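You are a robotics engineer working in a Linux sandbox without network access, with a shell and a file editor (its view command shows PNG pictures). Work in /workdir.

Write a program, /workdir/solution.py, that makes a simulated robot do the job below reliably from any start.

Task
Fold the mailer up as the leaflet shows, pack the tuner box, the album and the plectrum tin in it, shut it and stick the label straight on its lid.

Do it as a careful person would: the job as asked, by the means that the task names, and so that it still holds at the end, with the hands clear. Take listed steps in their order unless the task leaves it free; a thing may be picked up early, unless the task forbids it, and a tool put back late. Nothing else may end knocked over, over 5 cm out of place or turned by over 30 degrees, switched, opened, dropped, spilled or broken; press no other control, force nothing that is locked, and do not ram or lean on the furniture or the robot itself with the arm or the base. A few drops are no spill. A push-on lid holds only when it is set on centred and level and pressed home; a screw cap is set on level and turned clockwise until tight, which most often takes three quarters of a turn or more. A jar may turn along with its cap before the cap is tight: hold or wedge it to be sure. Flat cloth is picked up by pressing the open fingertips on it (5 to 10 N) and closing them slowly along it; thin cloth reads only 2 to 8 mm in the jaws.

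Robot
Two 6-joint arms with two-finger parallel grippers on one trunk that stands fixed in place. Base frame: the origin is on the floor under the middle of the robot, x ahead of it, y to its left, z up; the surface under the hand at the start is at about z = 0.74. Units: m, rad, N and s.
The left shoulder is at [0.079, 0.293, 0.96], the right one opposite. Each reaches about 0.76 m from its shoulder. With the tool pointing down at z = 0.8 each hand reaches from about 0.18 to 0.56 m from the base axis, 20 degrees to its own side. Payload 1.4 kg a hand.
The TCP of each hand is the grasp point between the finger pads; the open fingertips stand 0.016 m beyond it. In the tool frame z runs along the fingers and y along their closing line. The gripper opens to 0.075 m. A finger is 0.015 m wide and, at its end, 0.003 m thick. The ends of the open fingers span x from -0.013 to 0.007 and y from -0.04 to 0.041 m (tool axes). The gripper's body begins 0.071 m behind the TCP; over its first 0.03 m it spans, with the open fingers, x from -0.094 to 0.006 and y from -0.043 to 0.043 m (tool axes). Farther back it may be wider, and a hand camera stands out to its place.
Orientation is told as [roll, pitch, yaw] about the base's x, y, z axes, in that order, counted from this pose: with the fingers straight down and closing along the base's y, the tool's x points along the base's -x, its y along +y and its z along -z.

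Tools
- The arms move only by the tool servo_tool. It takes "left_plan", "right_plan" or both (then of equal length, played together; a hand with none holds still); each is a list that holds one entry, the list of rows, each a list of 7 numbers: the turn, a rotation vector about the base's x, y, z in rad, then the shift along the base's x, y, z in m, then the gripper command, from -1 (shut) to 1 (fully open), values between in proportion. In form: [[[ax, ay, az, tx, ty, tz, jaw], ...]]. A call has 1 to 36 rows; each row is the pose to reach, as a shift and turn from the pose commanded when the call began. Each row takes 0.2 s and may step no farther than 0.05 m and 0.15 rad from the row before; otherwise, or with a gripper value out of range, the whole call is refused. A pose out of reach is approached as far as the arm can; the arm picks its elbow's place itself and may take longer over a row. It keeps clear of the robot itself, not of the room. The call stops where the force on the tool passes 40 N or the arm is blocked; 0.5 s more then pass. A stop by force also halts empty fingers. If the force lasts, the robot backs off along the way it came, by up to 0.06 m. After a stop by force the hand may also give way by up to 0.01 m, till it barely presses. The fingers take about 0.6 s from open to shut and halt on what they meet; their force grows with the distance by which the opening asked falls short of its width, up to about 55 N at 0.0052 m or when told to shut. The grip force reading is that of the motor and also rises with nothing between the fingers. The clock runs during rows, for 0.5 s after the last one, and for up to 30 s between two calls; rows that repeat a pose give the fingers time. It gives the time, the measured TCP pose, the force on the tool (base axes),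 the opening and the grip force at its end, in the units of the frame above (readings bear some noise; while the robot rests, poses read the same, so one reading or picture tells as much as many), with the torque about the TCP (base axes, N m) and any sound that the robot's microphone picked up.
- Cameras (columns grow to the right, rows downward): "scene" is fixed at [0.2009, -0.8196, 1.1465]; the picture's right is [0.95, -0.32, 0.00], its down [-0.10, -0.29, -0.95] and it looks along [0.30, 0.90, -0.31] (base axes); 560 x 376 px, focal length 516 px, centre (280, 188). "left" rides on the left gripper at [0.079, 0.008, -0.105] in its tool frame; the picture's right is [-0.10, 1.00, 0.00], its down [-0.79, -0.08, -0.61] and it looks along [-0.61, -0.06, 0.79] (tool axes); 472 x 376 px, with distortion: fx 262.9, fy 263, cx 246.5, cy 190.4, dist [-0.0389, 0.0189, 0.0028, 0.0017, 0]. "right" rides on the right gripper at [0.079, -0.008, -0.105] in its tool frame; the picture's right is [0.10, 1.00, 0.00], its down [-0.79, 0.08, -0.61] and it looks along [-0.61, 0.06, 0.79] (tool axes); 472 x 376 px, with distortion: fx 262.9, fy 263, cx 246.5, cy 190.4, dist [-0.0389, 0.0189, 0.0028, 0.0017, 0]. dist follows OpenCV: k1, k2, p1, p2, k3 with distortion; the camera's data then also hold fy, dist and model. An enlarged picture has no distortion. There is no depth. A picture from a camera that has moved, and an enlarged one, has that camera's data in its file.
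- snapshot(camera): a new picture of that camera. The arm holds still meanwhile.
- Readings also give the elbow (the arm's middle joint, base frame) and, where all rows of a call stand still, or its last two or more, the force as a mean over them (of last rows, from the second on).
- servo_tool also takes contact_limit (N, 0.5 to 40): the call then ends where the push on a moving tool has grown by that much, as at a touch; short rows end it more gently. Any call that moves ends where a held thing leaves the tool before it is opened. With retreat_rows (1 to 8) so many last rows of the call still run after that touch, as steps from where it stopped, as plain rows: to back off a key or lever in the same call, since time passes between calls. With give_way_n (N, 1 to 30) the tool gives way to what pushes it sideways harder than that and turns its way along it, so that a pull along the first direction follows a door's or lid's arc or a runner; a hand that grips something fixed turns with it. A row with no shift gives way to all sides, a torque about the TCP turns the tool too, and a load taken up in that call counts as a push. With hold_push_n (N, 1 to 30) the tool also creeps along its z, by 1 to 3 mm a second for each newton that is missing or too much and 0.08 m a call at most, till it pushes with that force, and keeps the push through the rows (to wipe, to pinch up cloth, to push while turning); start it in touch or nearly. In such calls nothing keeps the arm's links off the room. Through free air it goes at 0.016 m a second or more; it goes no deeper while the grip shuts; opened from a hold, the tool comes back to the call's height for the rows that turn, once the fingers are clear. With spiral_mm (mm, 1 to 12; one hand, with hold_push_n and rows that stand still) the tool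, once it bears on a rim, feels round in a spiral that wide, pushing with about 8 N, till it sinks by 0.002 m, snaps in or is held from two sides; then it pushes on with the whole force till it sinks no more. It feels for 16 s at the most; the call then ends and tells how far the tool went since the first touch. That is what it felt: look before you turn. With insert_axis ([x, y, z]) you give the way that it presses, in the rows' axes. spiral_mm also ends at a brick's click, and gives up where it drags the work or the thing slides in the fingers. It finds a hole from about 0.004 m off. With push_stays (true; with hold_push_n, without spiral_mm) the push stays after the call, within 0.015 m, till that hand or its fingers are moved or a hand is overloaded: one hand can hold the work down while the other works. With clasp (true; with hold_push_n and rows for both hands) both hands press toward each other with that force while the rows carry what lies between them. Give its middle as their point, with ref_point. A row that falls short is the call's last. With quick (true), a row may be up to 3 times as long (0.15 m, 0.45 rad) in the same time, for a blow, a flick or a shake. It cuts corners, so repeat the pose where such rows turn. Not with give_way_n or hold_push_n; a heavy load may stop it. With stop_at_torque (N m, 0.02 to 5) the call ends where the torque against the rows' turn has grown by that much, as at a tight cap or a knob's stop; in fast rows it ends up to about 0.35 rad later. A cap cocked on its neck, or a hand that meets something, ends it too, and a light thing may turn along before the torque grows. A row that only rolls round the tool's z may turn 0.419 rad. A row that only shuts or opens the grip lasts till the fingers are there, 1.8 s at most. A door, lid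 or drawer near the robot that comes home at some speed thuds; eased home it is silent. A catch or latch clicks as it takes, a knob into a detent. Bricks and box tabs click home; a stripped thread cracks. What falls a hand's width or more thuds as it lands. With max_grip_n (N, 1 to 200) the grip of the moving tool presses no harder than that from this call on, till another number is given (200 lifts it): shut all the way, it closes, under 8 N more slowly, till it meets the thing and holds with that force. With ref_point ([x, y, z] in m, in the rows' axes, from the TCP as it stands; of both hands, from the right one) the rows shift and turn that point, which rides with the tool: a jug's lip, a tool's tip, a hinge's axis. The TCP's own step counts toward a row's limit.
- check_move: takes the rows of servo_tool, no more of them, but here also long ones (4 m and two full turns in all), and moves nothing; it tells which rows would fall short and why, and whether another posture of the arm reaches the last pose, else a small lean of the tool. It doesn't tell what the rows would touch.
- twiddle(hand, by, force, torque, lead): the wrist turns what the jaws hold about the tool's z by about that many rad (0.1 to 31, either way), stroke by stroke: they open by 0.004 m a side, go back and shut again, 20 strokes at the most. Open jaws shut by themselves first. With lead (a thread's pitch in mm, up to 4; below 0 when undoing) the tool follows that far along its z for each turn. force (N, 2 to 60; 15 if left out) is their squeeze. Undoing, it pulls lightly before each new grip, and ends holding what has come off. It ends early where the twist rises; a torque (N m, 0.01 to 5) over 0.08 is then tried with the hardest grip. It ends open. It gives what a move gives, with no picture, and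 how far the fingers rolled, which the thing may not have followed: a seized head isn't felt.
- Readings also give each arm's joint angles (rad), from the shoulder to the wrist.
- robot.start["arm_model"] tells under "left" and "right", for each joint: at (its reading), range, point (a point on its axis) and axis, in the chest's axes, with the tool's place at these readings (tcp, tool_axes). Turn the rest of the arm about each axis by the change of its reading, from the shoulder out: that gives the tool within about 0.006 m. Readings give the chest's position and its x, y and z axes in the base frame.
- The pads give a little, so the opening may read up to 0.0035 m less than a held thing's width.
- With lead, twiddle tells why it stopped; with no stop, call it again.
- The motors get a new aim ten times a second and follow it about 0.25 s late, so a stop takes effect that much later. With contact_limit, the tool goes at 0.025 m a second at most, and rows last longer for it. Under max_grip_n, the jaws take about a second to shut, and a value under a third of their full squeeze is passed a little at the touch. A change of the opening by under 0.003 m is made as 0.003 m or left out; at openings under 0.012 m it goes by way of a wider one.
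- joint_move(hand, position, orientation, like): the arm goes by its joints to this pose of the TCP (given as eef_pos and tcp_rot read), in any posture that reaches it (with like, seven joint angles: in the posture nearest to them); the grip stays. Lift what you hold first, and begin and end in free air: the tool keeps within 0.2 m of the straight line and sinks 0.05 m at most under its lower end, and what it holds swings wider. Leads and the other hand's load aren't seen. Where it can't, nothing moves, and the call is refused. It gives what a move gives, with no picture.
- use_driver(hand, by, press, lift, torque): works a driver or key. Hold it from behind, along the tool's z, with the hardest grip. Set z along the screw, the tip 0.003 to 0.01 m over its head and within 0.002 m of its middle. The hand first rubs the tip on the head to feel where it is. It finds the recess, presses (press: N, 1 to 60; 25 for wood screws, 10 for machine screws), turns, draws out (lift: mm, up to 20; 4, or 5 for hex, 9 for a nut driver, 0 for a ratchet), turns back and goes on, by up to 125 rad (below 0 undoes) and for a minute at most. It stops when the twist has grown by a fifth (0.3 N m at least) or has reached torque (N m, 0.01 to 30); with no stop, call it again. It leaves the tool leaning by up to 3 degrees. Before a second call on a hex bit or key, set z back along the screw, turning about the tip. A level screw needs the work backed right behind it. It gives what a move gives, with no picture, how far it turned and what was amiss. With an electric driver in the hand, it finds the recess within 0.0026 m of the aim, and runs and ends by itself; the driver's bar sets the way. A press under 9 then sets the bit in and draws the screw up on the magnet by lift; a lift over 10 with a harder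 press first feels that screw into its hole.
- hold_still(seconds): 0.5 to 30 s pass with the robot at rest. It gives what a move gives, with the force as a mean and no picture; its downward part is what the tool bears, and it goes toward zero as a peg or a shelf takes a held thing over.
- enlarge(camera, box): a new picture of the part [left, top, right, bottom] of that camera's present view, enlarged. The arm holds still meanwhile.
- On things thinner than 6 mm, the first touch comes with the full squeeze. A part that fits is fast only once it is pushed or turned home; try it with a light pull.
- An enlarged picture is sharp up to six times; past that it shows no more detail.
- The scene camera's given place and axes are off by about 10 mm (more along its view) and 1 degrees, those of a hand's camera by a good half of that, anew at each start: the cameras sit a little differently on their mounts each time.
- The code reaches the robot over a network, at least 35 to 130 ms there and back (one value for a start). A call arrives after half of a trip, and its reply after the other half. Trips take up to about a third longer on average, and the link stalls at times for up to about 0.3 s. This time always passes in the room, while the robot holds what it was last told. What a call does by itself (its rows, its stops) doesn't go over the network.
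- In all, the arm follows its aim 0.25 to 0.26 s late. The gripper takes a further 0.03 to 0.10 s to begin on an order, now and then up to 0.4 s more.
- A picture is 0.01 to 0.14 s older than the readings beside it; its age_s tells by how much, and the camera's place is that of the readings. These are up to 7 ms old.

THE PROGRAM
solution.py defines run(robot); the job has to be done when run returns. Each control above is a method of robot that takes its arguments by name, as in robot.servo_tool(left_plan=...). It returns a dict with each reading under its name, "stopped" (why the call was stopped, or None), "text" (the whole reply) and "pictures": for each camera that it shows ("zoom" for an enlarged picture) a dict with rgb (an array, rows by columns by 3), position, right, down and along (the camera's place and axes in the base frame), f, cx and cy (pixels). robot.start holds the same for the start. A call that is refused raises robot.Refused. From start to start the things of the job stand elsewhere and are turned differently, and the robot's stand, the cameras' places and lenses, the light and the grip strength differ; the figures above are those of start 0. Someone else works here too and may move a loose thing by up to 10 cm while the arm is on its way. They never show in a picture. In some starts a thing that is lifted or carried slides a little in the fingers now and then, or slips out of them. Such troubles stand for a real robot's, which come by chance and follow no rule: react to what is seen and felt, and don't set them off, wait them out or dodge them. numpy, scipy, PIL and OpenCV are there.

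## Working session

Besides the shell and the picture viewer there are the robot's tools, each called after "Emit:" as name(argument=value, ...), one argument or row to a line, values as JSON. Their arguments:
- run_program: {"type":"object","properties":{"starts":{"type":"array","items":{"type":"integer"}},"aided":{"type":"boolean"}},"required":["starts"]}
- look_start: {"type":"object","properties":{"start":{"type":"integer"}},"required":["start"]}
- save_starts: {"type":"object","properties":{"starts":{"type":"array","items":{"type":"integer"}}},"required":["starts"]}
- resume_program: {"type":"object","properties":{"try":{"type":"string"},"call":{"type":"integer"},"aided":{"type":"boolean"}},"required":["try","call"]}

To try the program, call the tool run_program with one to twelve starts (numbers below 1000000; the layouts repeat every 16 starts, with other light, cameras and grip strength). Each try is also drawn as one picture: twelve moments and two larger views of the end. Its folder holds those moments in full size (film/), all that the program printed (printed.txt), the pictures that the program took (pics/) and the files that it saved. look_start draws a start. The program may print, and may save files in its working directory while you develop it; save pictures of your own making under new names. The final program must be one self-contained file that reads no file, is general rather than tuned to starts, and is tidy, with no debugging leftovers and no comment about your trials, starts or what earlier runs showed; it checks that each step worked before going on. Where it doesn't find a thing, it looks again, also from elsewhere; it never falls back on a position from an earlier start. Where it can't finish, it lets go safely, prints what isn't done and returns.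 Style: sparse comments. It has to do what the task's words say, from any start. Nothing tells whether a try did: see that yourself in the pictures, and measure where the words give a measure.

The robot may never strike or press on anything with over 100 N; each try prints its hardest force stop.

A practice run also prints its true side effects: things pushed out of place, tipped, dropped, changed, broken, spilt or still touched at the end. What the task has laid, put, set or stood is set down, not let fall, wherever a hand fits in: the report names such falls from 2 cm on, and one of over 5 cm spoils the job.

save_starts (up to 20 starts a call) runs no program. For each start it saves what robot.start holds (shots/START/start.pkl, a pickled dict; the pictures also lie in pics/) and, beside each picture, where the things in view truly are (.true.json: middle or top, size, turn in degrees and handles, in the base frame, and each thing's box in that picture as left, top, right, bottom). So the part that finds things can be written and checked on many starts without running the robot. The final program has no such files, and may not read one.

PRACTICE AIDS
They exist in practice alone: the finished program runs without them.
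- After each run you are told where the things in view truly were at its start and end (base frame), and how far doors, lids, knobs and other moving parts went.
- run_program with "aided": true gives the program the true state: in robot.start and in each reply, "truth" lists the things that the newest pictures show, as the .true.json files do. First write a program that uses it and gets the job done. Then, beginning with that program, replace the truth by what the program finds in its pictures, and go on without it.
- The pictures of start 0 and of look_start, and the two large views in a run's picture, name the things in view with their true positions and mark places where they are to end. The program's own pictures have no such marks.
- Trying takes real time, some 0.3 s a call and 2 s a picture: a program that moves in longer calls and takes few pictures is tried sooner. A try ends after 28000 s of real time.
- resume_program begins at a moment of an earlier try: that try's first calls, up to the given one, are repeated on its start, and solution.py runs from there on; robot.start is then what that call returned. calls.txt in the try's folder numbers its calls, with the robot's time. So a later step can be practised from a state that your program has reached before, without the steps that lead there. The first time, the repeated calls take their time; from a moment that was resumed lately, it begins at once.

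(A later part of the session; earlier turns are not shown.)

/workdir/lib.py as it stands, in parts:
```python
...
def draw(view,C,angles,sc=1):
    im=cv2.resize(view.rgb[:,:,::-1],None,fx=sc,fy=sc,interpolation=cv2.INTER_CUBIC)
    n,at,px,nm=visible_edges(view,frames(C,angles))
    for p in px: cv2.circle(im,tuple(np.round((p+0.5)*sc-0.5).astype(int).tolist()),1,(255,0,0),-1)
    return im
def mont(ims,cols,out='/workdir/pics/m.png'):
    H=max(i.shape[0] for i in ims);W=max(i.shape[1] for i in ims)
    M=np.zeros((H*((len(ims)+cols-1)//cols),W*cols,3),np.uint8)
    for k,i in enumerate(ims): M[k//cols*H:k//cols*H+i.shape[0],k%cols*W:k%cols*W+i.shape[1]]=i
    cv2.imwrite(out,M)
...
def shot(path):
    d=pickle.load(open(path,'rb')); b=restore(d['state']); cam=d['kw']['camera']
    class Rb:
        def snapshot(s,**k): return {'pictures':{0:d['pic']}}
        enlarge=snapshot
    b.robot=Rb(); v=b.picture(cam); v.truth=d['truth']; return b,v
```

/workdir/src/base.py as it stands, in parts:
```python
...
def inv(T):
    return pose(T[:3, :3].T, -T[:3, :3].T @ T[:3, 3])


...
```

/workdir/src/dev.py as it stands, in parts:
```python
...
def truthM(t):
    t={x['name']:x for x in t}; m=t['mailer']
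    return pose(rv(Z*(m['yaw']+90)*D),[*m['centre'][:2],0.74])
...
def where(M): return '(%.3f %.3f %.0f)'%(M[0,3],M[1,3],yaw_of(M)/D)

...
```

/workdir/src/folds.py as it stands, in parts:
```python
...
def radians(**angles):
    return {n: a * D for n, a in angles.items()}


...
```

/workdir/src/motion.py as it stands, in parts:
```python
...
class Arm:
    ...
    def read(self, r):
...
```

```bash
cd /workdir; cat > tr.sh <<'EOF'
#!/bin/bash
# tr.sh run from to hand keys : compact trace
python3 - "$@" <<'E'
import sys,re,glob
r,a,b,h=sys.argv[1:5]; keys=sys.argv[5].split(',') if len(sys.argv)>5 else []
f=glob.glob('/workdir/runs/%s/trace.txt'%r)[0]
for l in open(f):
    n,s=l.split()[:2]
    if int(a)<=int(n)<=int(b) and s in h:
        d=eval(l[l.index('{'):].replace('np.float64','')); t=re.sub(r'(cmd|q) \[[^]]*\] ?','',l[:l.index('{')]); t=re.sub(r'\s+',' ',t).replace('[ ','[').replace('. ',' ').replace('.]',']')
        print(t,' '.join('%s=%s'%(k,d[k]) for k in keys if k in d))
E
EOF
chmod +x tr.sh; ./tr.sh 077_start3 361 371 l outer_l,top_l,inner_l,back,front,bear_l,fear_l; echo; ./tr.sh 077_start0 396 406 l outer_l,top_l,inner_l,back,front; echo;  ./tr.sh 077_start0 444 454 r outer_r,top_r,inner_r,back,front; grep click runs/077_start2/log.txt; ./tr.sh 077_start2 436 458 r outer_r,top_r,inner_r,back,front; python3 -c "
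import cv2,glob
f=sorted(glob.glob('/workdir/runs/077_start3/pics/*scene*'))[-1]; im=cv2.imread(f); cv2.imwrite('/workdir/pics/m.png',cv2.resize(im[120:330,40:320],None,fx=2.5,fy=2.5,interpolation=cv2.INTER_CUBIC))"
```

```text
361 l goal [-30.6 257 2.9] at [-31.3 258.6 -0.2] push [0 0 0] F [-1.1 -0.6 1.5] w 0.0  back=83.4 front=89.7 fear_l=85.7
363 l goal [-30.6 228 2.9] at [-36 227.8 -2.4] push [0 0 0] F [1 0.7 0.1] w 0.0  back=82.9 front=89.6 fear_l=85.7
364 l goal [-26.2 228.6 20.5] at [-33.3 226 18.9] push [0 -2.5 0.6] F [2.1 4.1 -1.6] w 0.0  outer_l=8.7 top_l=5.7 inner_l=5.1 back=82.0 front=91.3 fear_l=85.7
366 l goal [-8.6 97.7 19.6] at [-14.1 89.2 20.7] push [0 0 0] F [-3.5 -0.8 2.5] w 0.0252  outer_l=88.5 top_l=76.7 inner_l=83.0 back=84.1 front=91.3 bear_l=89.3 fear_l=89.6
367 l goal [-8.6 105.4 17.6] at [-13.1 96 20.2] push [0 0 0] F [-2.1 -4.1 9.1] w 0.0086  outer_l=90.0 top_l=68.6 inner_l=111.4 front=91.2 bear_l=89.6 fear_l=89.6
368 l goal [-8.6 105.4 17.6] at [-13 96.2 20.1] push [0 0 0] F [-1.2 -5.7 11.6] w 0.0086  outer_l=90.0 top_l=68.6 inner_l=111.4 front=91.2 bear_l=89.6 fear_l=89.6
369 l goal [-8.6 105.4 17.6] at [-12.9 96.2 20.1] push [0 0 0] F [-3.4 -3.8 11.4] w 0.009  outer_l=90.0 top_l=68.8 inner_l=111.2 front=91.2 bear_l=89.7 fear_l=89.6
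370 l goal [-8.6 105.5 11.6] at [-11.2 95 19.7] push [0 0 -10] F [-4.2 -2.7 24.6] w 0.0094  outer_l=89.8 top_l=75.0 inner_l=105.2 front=91.2 bear_l=89.6 fear_l=89.6
371 l goal [-8.6 105.5 11.6] at [-12.6 96.9 18.8] push [0 0 0] F [-4.5 -3.2 15.9] w 0.0094  outer_l=89.8 top_l=76.0 inner_l=104.2 front=91.2 bear_l=89.6 fear_l=89.6

396 l goal [-26.7 228.2 21.2] at [-38.6 221 21.9] push [0.1 -2.5 0.6] F [1.8 1 -2.9] w 0.0  outer_l=12.4 top_l=7.5 inner_l=6.8 back=85.2 front=90.2
398 l goal [-8.5 97.4 20.4] at [-20.5 92.6 20.3] push [0 0 0] F [-3.1 4 4.5] w 0.023  outer_l=89.2 top_l=95.8 inner_l=65.9 back=86.3 front=90.3
399 l goal [-8.5 105.1 18.5] at [-19.1 99.6 20.1] push [0 0 0] F [-1.1 -1.7 10.4] w 0.0085  outer_l=90.1 top_l=70.5 inner_l=109.6 front=90.2
400 l goal [-8.5 105.1 18.5] at [-18.9 99.6 20.1] push [0 0 0] F [0.1 -0.4 9.8] w 0.0085  outer_l=90.1 top_l=70.5 inner_l=109.6 front=90.2
401 l goal [-8.5 105.1 18.5] at [-18.8 99.7 20 ] push [0 0 0] F [-2 -1.7 8.4] w 0.009  outer_l=90.0 top_l=71.1 inner_l=109.0 front=90.2
402 l goal [-8.8 105.2 12.3] at [-17.6 98 19.5] push [0 0 -10] F [-5.3 1 20 ] w 0.0092  outer_l=90.4 top_l=79.7 inner_l=100.6 front=90.2
403 l goal [-8.8 105.2 12.3] at [-18.6 99.7 17.9] push [0 0 0] F [-6.2 1.4 9.8] w 0.0092  outer_l=90.4 top_l=79.7 inner_l=100.6 front=90.2
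404 l goal [-18.6 99.7 17.9] at [-28.9 97.5 12.1] push [0 0 0] F [1.8 -0.5 -1.2] w 0.0163  outer_l=89.6 top_l=79.6 inner_l=99.6 front=90.3
405 l goal [-18.6 99.7 17.9] at [-28.7 97.7 12.2] push [0 0 0] F [2 -0.7 -0.7] w 0.0302  outer_l=89.6 top_l=79.6 inner_l=99.6 front=90.3
406 l goal [-38.9 98.6 74.4] at [-42.6 92.3 78.1] push [0 0 0] F [-0.6 0.6 -1 ] w 0.0302  outer_l=89.6 top_l=79.6 inner_l=99.6 front=90.3

444 r goal [-28.3 -227.6 22.1] at [-33.3 -227.6 22.8] push [-0.1 2.5 0.6] F [2.3 -1.3 -2.7] w 0.0  outer_r=10.2 top_r=6.9 inner_r=6.2 front=89.9
446 r goal [-8.5 -96.9 21.5] at [-15 -99.2 22.9] push [0 0 0] F [-2.4 -3.8 4.8] w 0.024  outer_r=89.1 top_r=97.8 inner_r=63.3 front=89.1
447 r goal [-8.6 -104.7 19.5] at [-13.8 -106.3 22.9] push [0 0 0] F [-3.4 0.5 9.1] w 0.0085  outer_r=90.3 top_r=69.6 inner_r=110.5 front=89.1
448 r goal [-8.6 -104.7 19.5] at [-13.8 -106.2 22.8] push [0 0 0] F [-2.9 0.7 7.5] w 0.0085  outer_r=90.3 top_r=69.6 inner_r=110.5 front=89.1
449 r goal [-8.6 -104.7 19.5] at [-13.8 -106.2 22.8] push [0 0 0] F [-2.8 0.1 8.1] w 0.009  outer_r=90.3 top_r=69.7 inner_r=110.3 front=89.1
450 r goal [-8.9 -104.7 13.5] at [-13.8 -105.2 21.9] push [0 0 -10] F [-3.9 -3.1 19.6] w 0.0092  outer_r=90.4 top_r=79.5 inner_r=100.8 front=89.1
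451 r goal [-8.9 -104.7 13.5] at [-14.7 -106.3 20.4] push [0 0 0] F [-5.4 -1.9 11.4] w 0.0092  outer_r=90.4 top_r=79.5 inner_r=100.8 front=89.1
452 r goal [-14.7 -106.3 20.4] at [-17.4 -108.5 14.7] push [0 0 0] F [1.3 3 -0.6] w 0.0163  outer_r=89.7 top_r=79.8 inner_r=99.6 front=89.2
453 r goal [-14.7 -106.3 20.4] at [-18.3 -109.5 14.2] push [0 0 0] F [1.1 1.5 -0.7] w 0.0302  outer_r=89.6 top_r=79.8 inner_r=99.4 front=89.3
454 r goal [-33.4 -104.9 77.4] at [-30.4 -102.8 82.2] push [0 0 0] F [-0.6 -0.3 -1.1] w 0.0302  outer_r=89.6 top_r=79.8 inner_r=99.4 front=89.3
  !! call 398 heard: click, click
  !! call 454 heard: click, click
437 r goal [-30.4 -257.1 2.7] at [-35.6 -255.7 0.5] push [0 0 0] F [-1.1 -0.2 1.3] w 0.0  back=88.4 front=90.5
439 r goal [-32.9 -241.1 2.1] at [-32.9 -241.1 2.1] push [0 0 0] F [-0.8 -0.5 -0.1] w 0.0  back=88.4 front=90.3
440 r goal [-28.6 -228.4 19.9] at [-29.2 -231.4 18.1] push [0 2.5 0.6] F [2.5 -3.6 -1.3] w 0.0  outer_r=7.0 top_r=4.8 inner_r=4.3 front=90.6
443 r goal [-8.4 -97.8 19.4] at [-9.7 -94.7 16.6] push [0 0 0] F [-0.8 -0.3 0.6] w 0.0252  outer_r=89.0 top_r=81.4 inner_r=86.4 front=90.8
443 r goal [-8.4 -97.8 19.4] at [-9.7 -94.7 16.6] push [0 0 0] F [-0.8 -0.3 0.6] w 0.0252  outer_r=89.0 top_r=81.4 inner_r=86.4 front=90.8
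444 r goal [-8.5 -105.5 17.5] at [-8.7 -98.7 16.5] push [0 0 0] F [-1 3.5 -0.7] w 0.0083  outer_r=90.1 top_r=68.0 inner_r=112.0 front=90.6
445 r goal [-8.5 -105.5 17.5] at [-8.7 -98.7 16.4] push [0 0 0] F [-1.1 2.8 2.5] w 0.0083  outer_r=90.1 top_r=68.0 inner_r=112.1 front=90.6
446 r goal [-8.5 -105.5 17.5] at [-8.6 -98.8 16.4] push [0 0 0] F [-1.2 2.9 2.2] w 0.009  outer_r=90.1 top_r=68.2 inner_r=111.8 front=90.6
447 r goal [-8.8 -105.4 11.6] at [-8 -98.2 16.6] push [0 0 -10] F [-3.4 -1.3 17.2] w 0.0094  outer_r=90.4 top_r=78.4 inner_r=101.9 front=90.6
448 r goal [-8.8 -105.4 11.6] at [-9 -99.2 14.1] push [0 0 0] F [-2.4 -0.4 5.1] w 0.0094  outer_r=90.4 top_r=79.1 inner_r=101.2 front=90.6
449 r goal [-9 -99.2 14.1] at [-10.2 -99.4 12.1] push [0 0 0] F [-0.9 -0.8 -0.1] w 0.0162  outer_r=89.7 top_r=78.8 inner_r=100.4 front=90.7
450 r goal [-8.5 -105.5 17.5] at [-9.1 -101.9 17.3] push [0 0 0] F [0 1.5 -0.5] w 0.0162  outer_r=89.7 top_r=78.0 inner_r=101.2 front=90.7
451 r goal [-8.5 -105.5 17.5] at [-7.5 -99.9 18.2] push [0 0 0] F [1.8 3.6 0.2] w 0.0086  outer_r=89.7 top_r=78.6 inner_r=101.7 front=90.7
452 r goal [-8.5 -105.5 17.5] at [-7.5 -100 18.2] push [0 0 0] F [1.2 3.7 0 ] w 0.0086  outer_r=89.7 top_r=78.6 inner_r=101.7 front=90.7
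453 r goal [-8.5 -105.5 17.5] at [-7.4 -100 18.2] push [0 0 0] F [1.2 2.5 0.3] w 0.009  outer_r=89.7 top_r=78.6 inner_r=101.7 front=90.7
454 r goal [-8.8 -105.4 11.6] at [-6.6 -99.6 16.4] push [0 0 -12] F [-1.4 -1.6 18.8] w 0.0094  outer_r=90.4 top_r=79.9 inner_r=100.4 front=90.7
455 r goal [-8.8 -105.4 11.6] at [-7.4 -100.6 13.7] push [0 0 0] F [-3.5 -0.5 6.3] w 0.0094  outer_r=90.4 top_r=79.9 inner_r=100.4 front=90.7
456 r goal [-7.4 -100.6 13.7] at [-8.2 -99.7 13.3] push [0 0 0] F [-0.5 -0.5 1 ] w 0.0162  outer_r=89.7 top_r=79.6 inner_r=99.7 front=90.7
457 r goal [-7.4 -100.6 13.7] at [-8.1 -99.7 13.4] push [0 0 0] F [-0.4 -0.9 0.8] w 0.0302  outer_r=89.7 top_r=79.6 inner_r=99.7 front=90.7
458 r goal [-25.4 -96.8 70.8] at [-19.6 -90.9 75.8] push [0 0 0] F [-0.2 -0.4 -0.6] w 0.0302  outer_r=89.6 top_r=79.6 inner_r=99.6 front=90.7
```

View /workdir/pics/m.png

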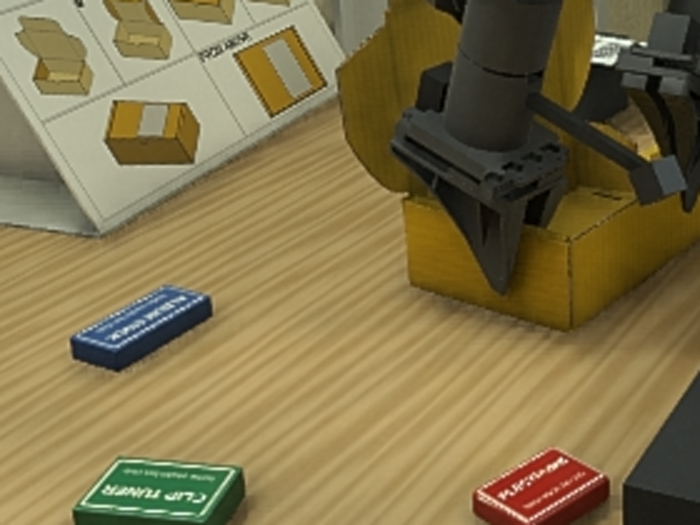

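```bash
cd /workdir; for r in 077_start3:322:366 077_start0:369:398 077_start2:360:398; do IFS=: read a b c <<< "$r"; python3 - $a $b $c <<'E'
import sys,re
r,a,b=sys.argv[1:4]; last=None; o=[]
for l in open('/workdir/runs/%s/trace.txt'%r):
    n=int(l.split()[0])
    if int(a)<=n<=int(b):
        d=eval(l[l.index('{'):].replace('np.float64',''))
        if d.get('back')!=last and 'back' in d: last=d['back']; o.append('%d%s:%s'%(n,l.split()[1],last))
print(r,*o)
E
done; sed -n '/== 8/,/== 10/p' runs/077_start2/log.txt | cut -c1-150; ./tr.sh 077_start0 249 253 lr back,wing_l,lid;  ./tr.sh 077_start2 435 439 l back,front; grep -n "bear_l\|fear_l" src/vision.py | head; sed -n 12,38p src/vision.py
```

```text
077_start3 324l:63.2 326l:64.0 328l:86.4 330l:86.6 334r:86.4 338r:85.7 340r:85.6 341r:84.8 345r:84.1 347r:84.3 351r:84.1 355r:83.6 357r:83.4 362r:82.9 364r:82.0 366l:84.1
077_start0 371l:71.4 374l:71.7 376l:88.7 378l:88.8 382r:88.7 386r:87.1 388r:86.7 394r:86.4 396r:85.2 398l:86.3
077_start2 361l:86.9 368r:84.5 370r:84.3 371l:84.2 376r:83.6 378r:83.2 380l:86.1 393l:86.0
== 8 fold the right back ear in | call 352 t 734 | (0.355 0.000 -6)
  look 364 3 share 0.72 moved [-8. -9.] 1.9 err [-1.6  0.8] -0.0 back 86/86.9(0.6) lid 1/0.2(0.5)
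== 9 stand the back wall upright | call 364 t 771 | (0.349 -0.004 -5)
    sight 367 r 0.51 [ 0.2 -0.4  0.4]
  !! call 398 heard: click, click
  look 409 3 share 0.72 moved [-5. -4.] 0.1 err [-2.   1.3] -0.6 top_l 84/79.6(0.8)
== 10 lock the left side | call 409 t 863 | (0.338 -0.003 -5)
251 l goal [46.7 122.9 110.4] at [46.7 122.9 110.4] push [0 0 0] F [2.7 0.7 4.4] w 0.0022  back=91.3 wing_l=5.9 lid=14.7
251 r goal [-1 3.1 14.5] at [-1 3.1 14.5] push [0 0 0] F [0 -0.1 3.4] w 0.0  back=91.3 wing_l=5.9 lid=14.7
252 l goal [46.7 122.9 110.4] at [45.9 124.4 107.8] push [0 0 0] F [2.9 0.3 2.3] w 0.0022  back=91.2 wing_l=6.0 lid=14.8
253 l goal [36.3 118.9 104.7] at [42.1 123.4 109.2] push [-0.3 -0 -7.3] F [3.6 -0.4 10.1] w 0.0022  back=100.7 wing_l=-10.2 lid=8.4
438 l goal [-54.9 52.8 47.3] at [-58.7 55.9 43.9] push [0 0 0] F [-1.2 -1.1 -1.6] w 0.0025  back=88.4 front=90.4
def blank_panels():
    """name: (parent, hinge point, hinge axis, outline) of the flat blank, in mm; u runs to the lid, v left."""
    P = {
        "floor": (None, (0, 0), (1, 0), mirrored([(-66.5, 108), (66.5, 108)])),
        "front": ("floor", (-66.5, 0), (0, 1), mirrored([(-119, 3), (-123, 9), (-129, 10.5), (-129, 105), (-66.5, 105)])),
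        "back": ("floor", (66.5, 0), (0, -1), mirrored([(66.5, 105), (129.5, 105)])),
        "lid": ("back", (129.5, 0), (0, -1), mirrored([(129.5, 97), (259, 97)])),
        "tuck": ("lid", (259, 0), (0, -1), mirrored([(259, 92), (301, 91.5), (308.5, 89.5), (314, 84), (316, 77)])),
    }
    ear = [(68.5, 105), (68.5, 160), (71, 165), (76, 167), (107, 167), (125.5, 144), (127.5, 105)]
    wing = [(132.5, 97), (137, 112), (149, 127), (165, 140), (185, 150), (233, 150), (251, 97)]
    for s, n in ((1, "l"), (-1, "r")):
        def side(points, k=1):
            return [(k * u, s * v) for u, v in points]
        P["outer_" + n] = ("floor", (0, 108 * s), (s, 0), side([(-66.5, 108), (-66.5, 171.2), (66.5, 171.2), (66.5, 108)]))
        P["top_" + n] = ("outer_" + n, (0, 171.2 * s), (s, 0), side([(-63, 171.2), (-63, 178), (63, 178), (63, 171.2)]))
        P["inner_" + n] = ("top_" + n, (0, 178 * s), (s, 0), side([(-62, 178), (-60.5, 240), (60.5, 240), (62, 178)]))
        P["fear_" + n] = ("front", (-98, 105 * s), (s, 0), side(ear, -1))
        P["bear_" + n] = ("back", (98, 105 * s), (s, 0), side(ear))
        P["wing_" + n] = ("lid", (193, 97 * s), (s, 0), side(wing))
    return {n: (p, np.array([*h, MID * 1000]) / 1000, unit([*a, 0]), np.array(o) / 1000) for n, (p, h, a, o) in P.items()}


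PANELS = blank_panels()
SLOTS = [np.array([(a * 19.3, b * 99.5), (a * 47.7, b * 99.5), (a * 47.7, b * 104), (a * 19.3, b * 104)]) / 1000
         for a in (-1, 1) for b in (-1, 1)]
```

```bash
cd /workdir; cat > t1.py <<'EOF'
exec(open('/workdir/lib.py').read())
fs=sorted(glob.glob('runs/077_start0/shot*.pkl')); 
sel=[f for f in fs if 685<=int(f[-8:-4])<=700]; print([(f[-8:-4],pickle.load(open(f,'rb'))['kw']['camera']) for f in fs if 655<int(f[-8:-4])])
EOF
python3 t1.py; sed -n '30,60p' lib.py | cut -c1-200
```

```text
[('0656', 'scene'), ('0657', 'right'), ('0658', 'left'), ('0661', 'right'), ('0662', 'scene'), ('0668', 'scene'), ('0669', 'right'), ('0670', 'left'), ('0682', 'left'), ('0683', 'scene'), ('0688', 'left'), ('0689', 'scene'), ('0692', 'left'), ('0693', 'scene'), ('0720', 'scene'), ('0721', 'right'), ('0722', 'left'), ('0726', 'right'), ('0735', 'right'), ('0742', 'scene'), ('0743', 'right'), ('0744', 'left')]
                h,l=it[1].solids(it[2],it[3])
                for s in h+l[2:]: cv2.polylines(im,[cv2.convexHull(px(s))],True,(200,0,0) if it[1].side>0 else (0,130,0),1,cv2.LINE_AA,4)
        cv2.putText(im,label,(3,14),0,0.45,(0,0,0)); cv2.rectangle(im,(0,0),(W-1,H-1),(150,150,150)); out.append(im)
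    return out
def offline(start=3):
    class Rb: pass
    r=Rb(); r.start=pickle.load(open(f'/workdir/shots/{start}/start.pkl','rb'))
    return globals().get('Job',World)(r)
def pshow(p,M):
    for a,T,c,q in zip(p.aims,p.poses,p.costs,p.Q):
        R=M[:3,:3].T@T[:3,:3]
        print('  at',(app(inv(M),a.at)*1000).round(0),'z',R[:,2],'x',R[:,0],'cost %.1f'%c,'q',(q/D).round(0))
def shot(path):
    d=pickle.load(open(path,'rb')); b=restore(d['state']); cam=d['kw']['camera']
    class Rb:
        def snapshot(s,**k): return {'pictures':{0:d['pic']}}
        enlarge=snapshot
    b.robot=Rb(); v=b.picture(cam); v.truth=d['truth']; return b,v
```

```bash
cd /workdir; cat > t1.py <<'EOF'
exec(open('/workdir/lib.py').read())
ims=[]
for n in (656,657,658,692,693):
    b,v=shot('runs/077_start0/shot%04d.pkl'%n)
    if any(x['name']=='mailer' for x in v.truth): TM=b.G@truthM(v.truth)
    ang=dict(b.angles); ang.update(radians(lid=90.9,tuck=88.7,top_l=80,top_r=80,inner_l=99.5,inner_r=99.5,wing_l=92,wing_r=92,front=89.3,back=90,fear_r=89.6))
    M=TM if 'TM' in globals() else b.M
    print(n,where(b.M),where(M),{k:round(a/D) for k,a in b.angles.items()})
    ims.append(draw(v,inv(v.T)@M,ang))
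mont(ims,3)
EOF
python3 t1.py
```

```text
656 (0.344 -0.006 -3) (0.345 -0.001 -3) {'floor': 0, 'front': 91, 'back': 88, 'lid': 90, 'tuck': 90, 'outer_l': 86, 'top_l': 83, 'inner_l': 96, 'fear_l': 88, 'bear_l': 86, 'wing_l': 95, 'outer_r': 86, 'top_r': 84, 'inner_r': 96, 'fear_r': 79, 'bear_r': 92, 'wing_r': 95}
657 (0.344 -0.006 -3) (0.345 -0.001 -3) {'floor': 0, 'front': 91, 'back': 88, 'lid': 90, 'tuck': 90, 'outer_l': 86, 'top_l': 83, 'inner_l': 96, 'fear_l': 88, 'bear_l': 86, 'wing_l': 95, 'outer_r': 86, 'top_r': 84, 'inner_r': 96, 'fear_r': 79, 'bear_r': 92, 'wing_r': 95}
658 (0.344 -0.006 -3) (0.345 -0.001 -3) {'floor': 0, 'front': 91, 'back': 88, 'lid': 90, 'tuck': 90, 'outer_l': 86, 'top_l': 83, 'inner_l': 96, 'fear_l': 88, 'bear_l': 86, 'wing_l': 95, 'outer_r': 86, 'top_r': 84, 'inner_r': 96, 'fear_r': 79, 'bear_r': 92, 'wing_r': 95}
692 (0.344 -0.008 -3) (0.345 -0.001 -3) {'floor': 0, 'front': 91, 'back': 88, 'lid': 85, 'tuck': 90, 'outer_l': 87, 'top_l': 83, 'inner_l': 96, 'fear_l': 88, 'bear_l': 86, 'wing_l': 95, 'outer_r': 86, 'top_r': 84, 'inner_r': 96, 'fear_r': 79, 'bear_r': 92, 'wing_r': 95}
693 (0.344 -0.008 -3) (0.345 -0.001 -3) {'floor': 0, 'front': 91, 'back': 88, 'lid': 85, 'tuck': 90, 'outer_l': 87, 'top_l': 83, 'inner_l': 96, 'fear_l': 88, 'bear_l': 86, 'wing_l': 95, 'outer_r': 86, 'top_r': 84, 'inner_r': 96, 'fear_r': 79, 'bear_r': 92, 'wing_r': 95}
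```

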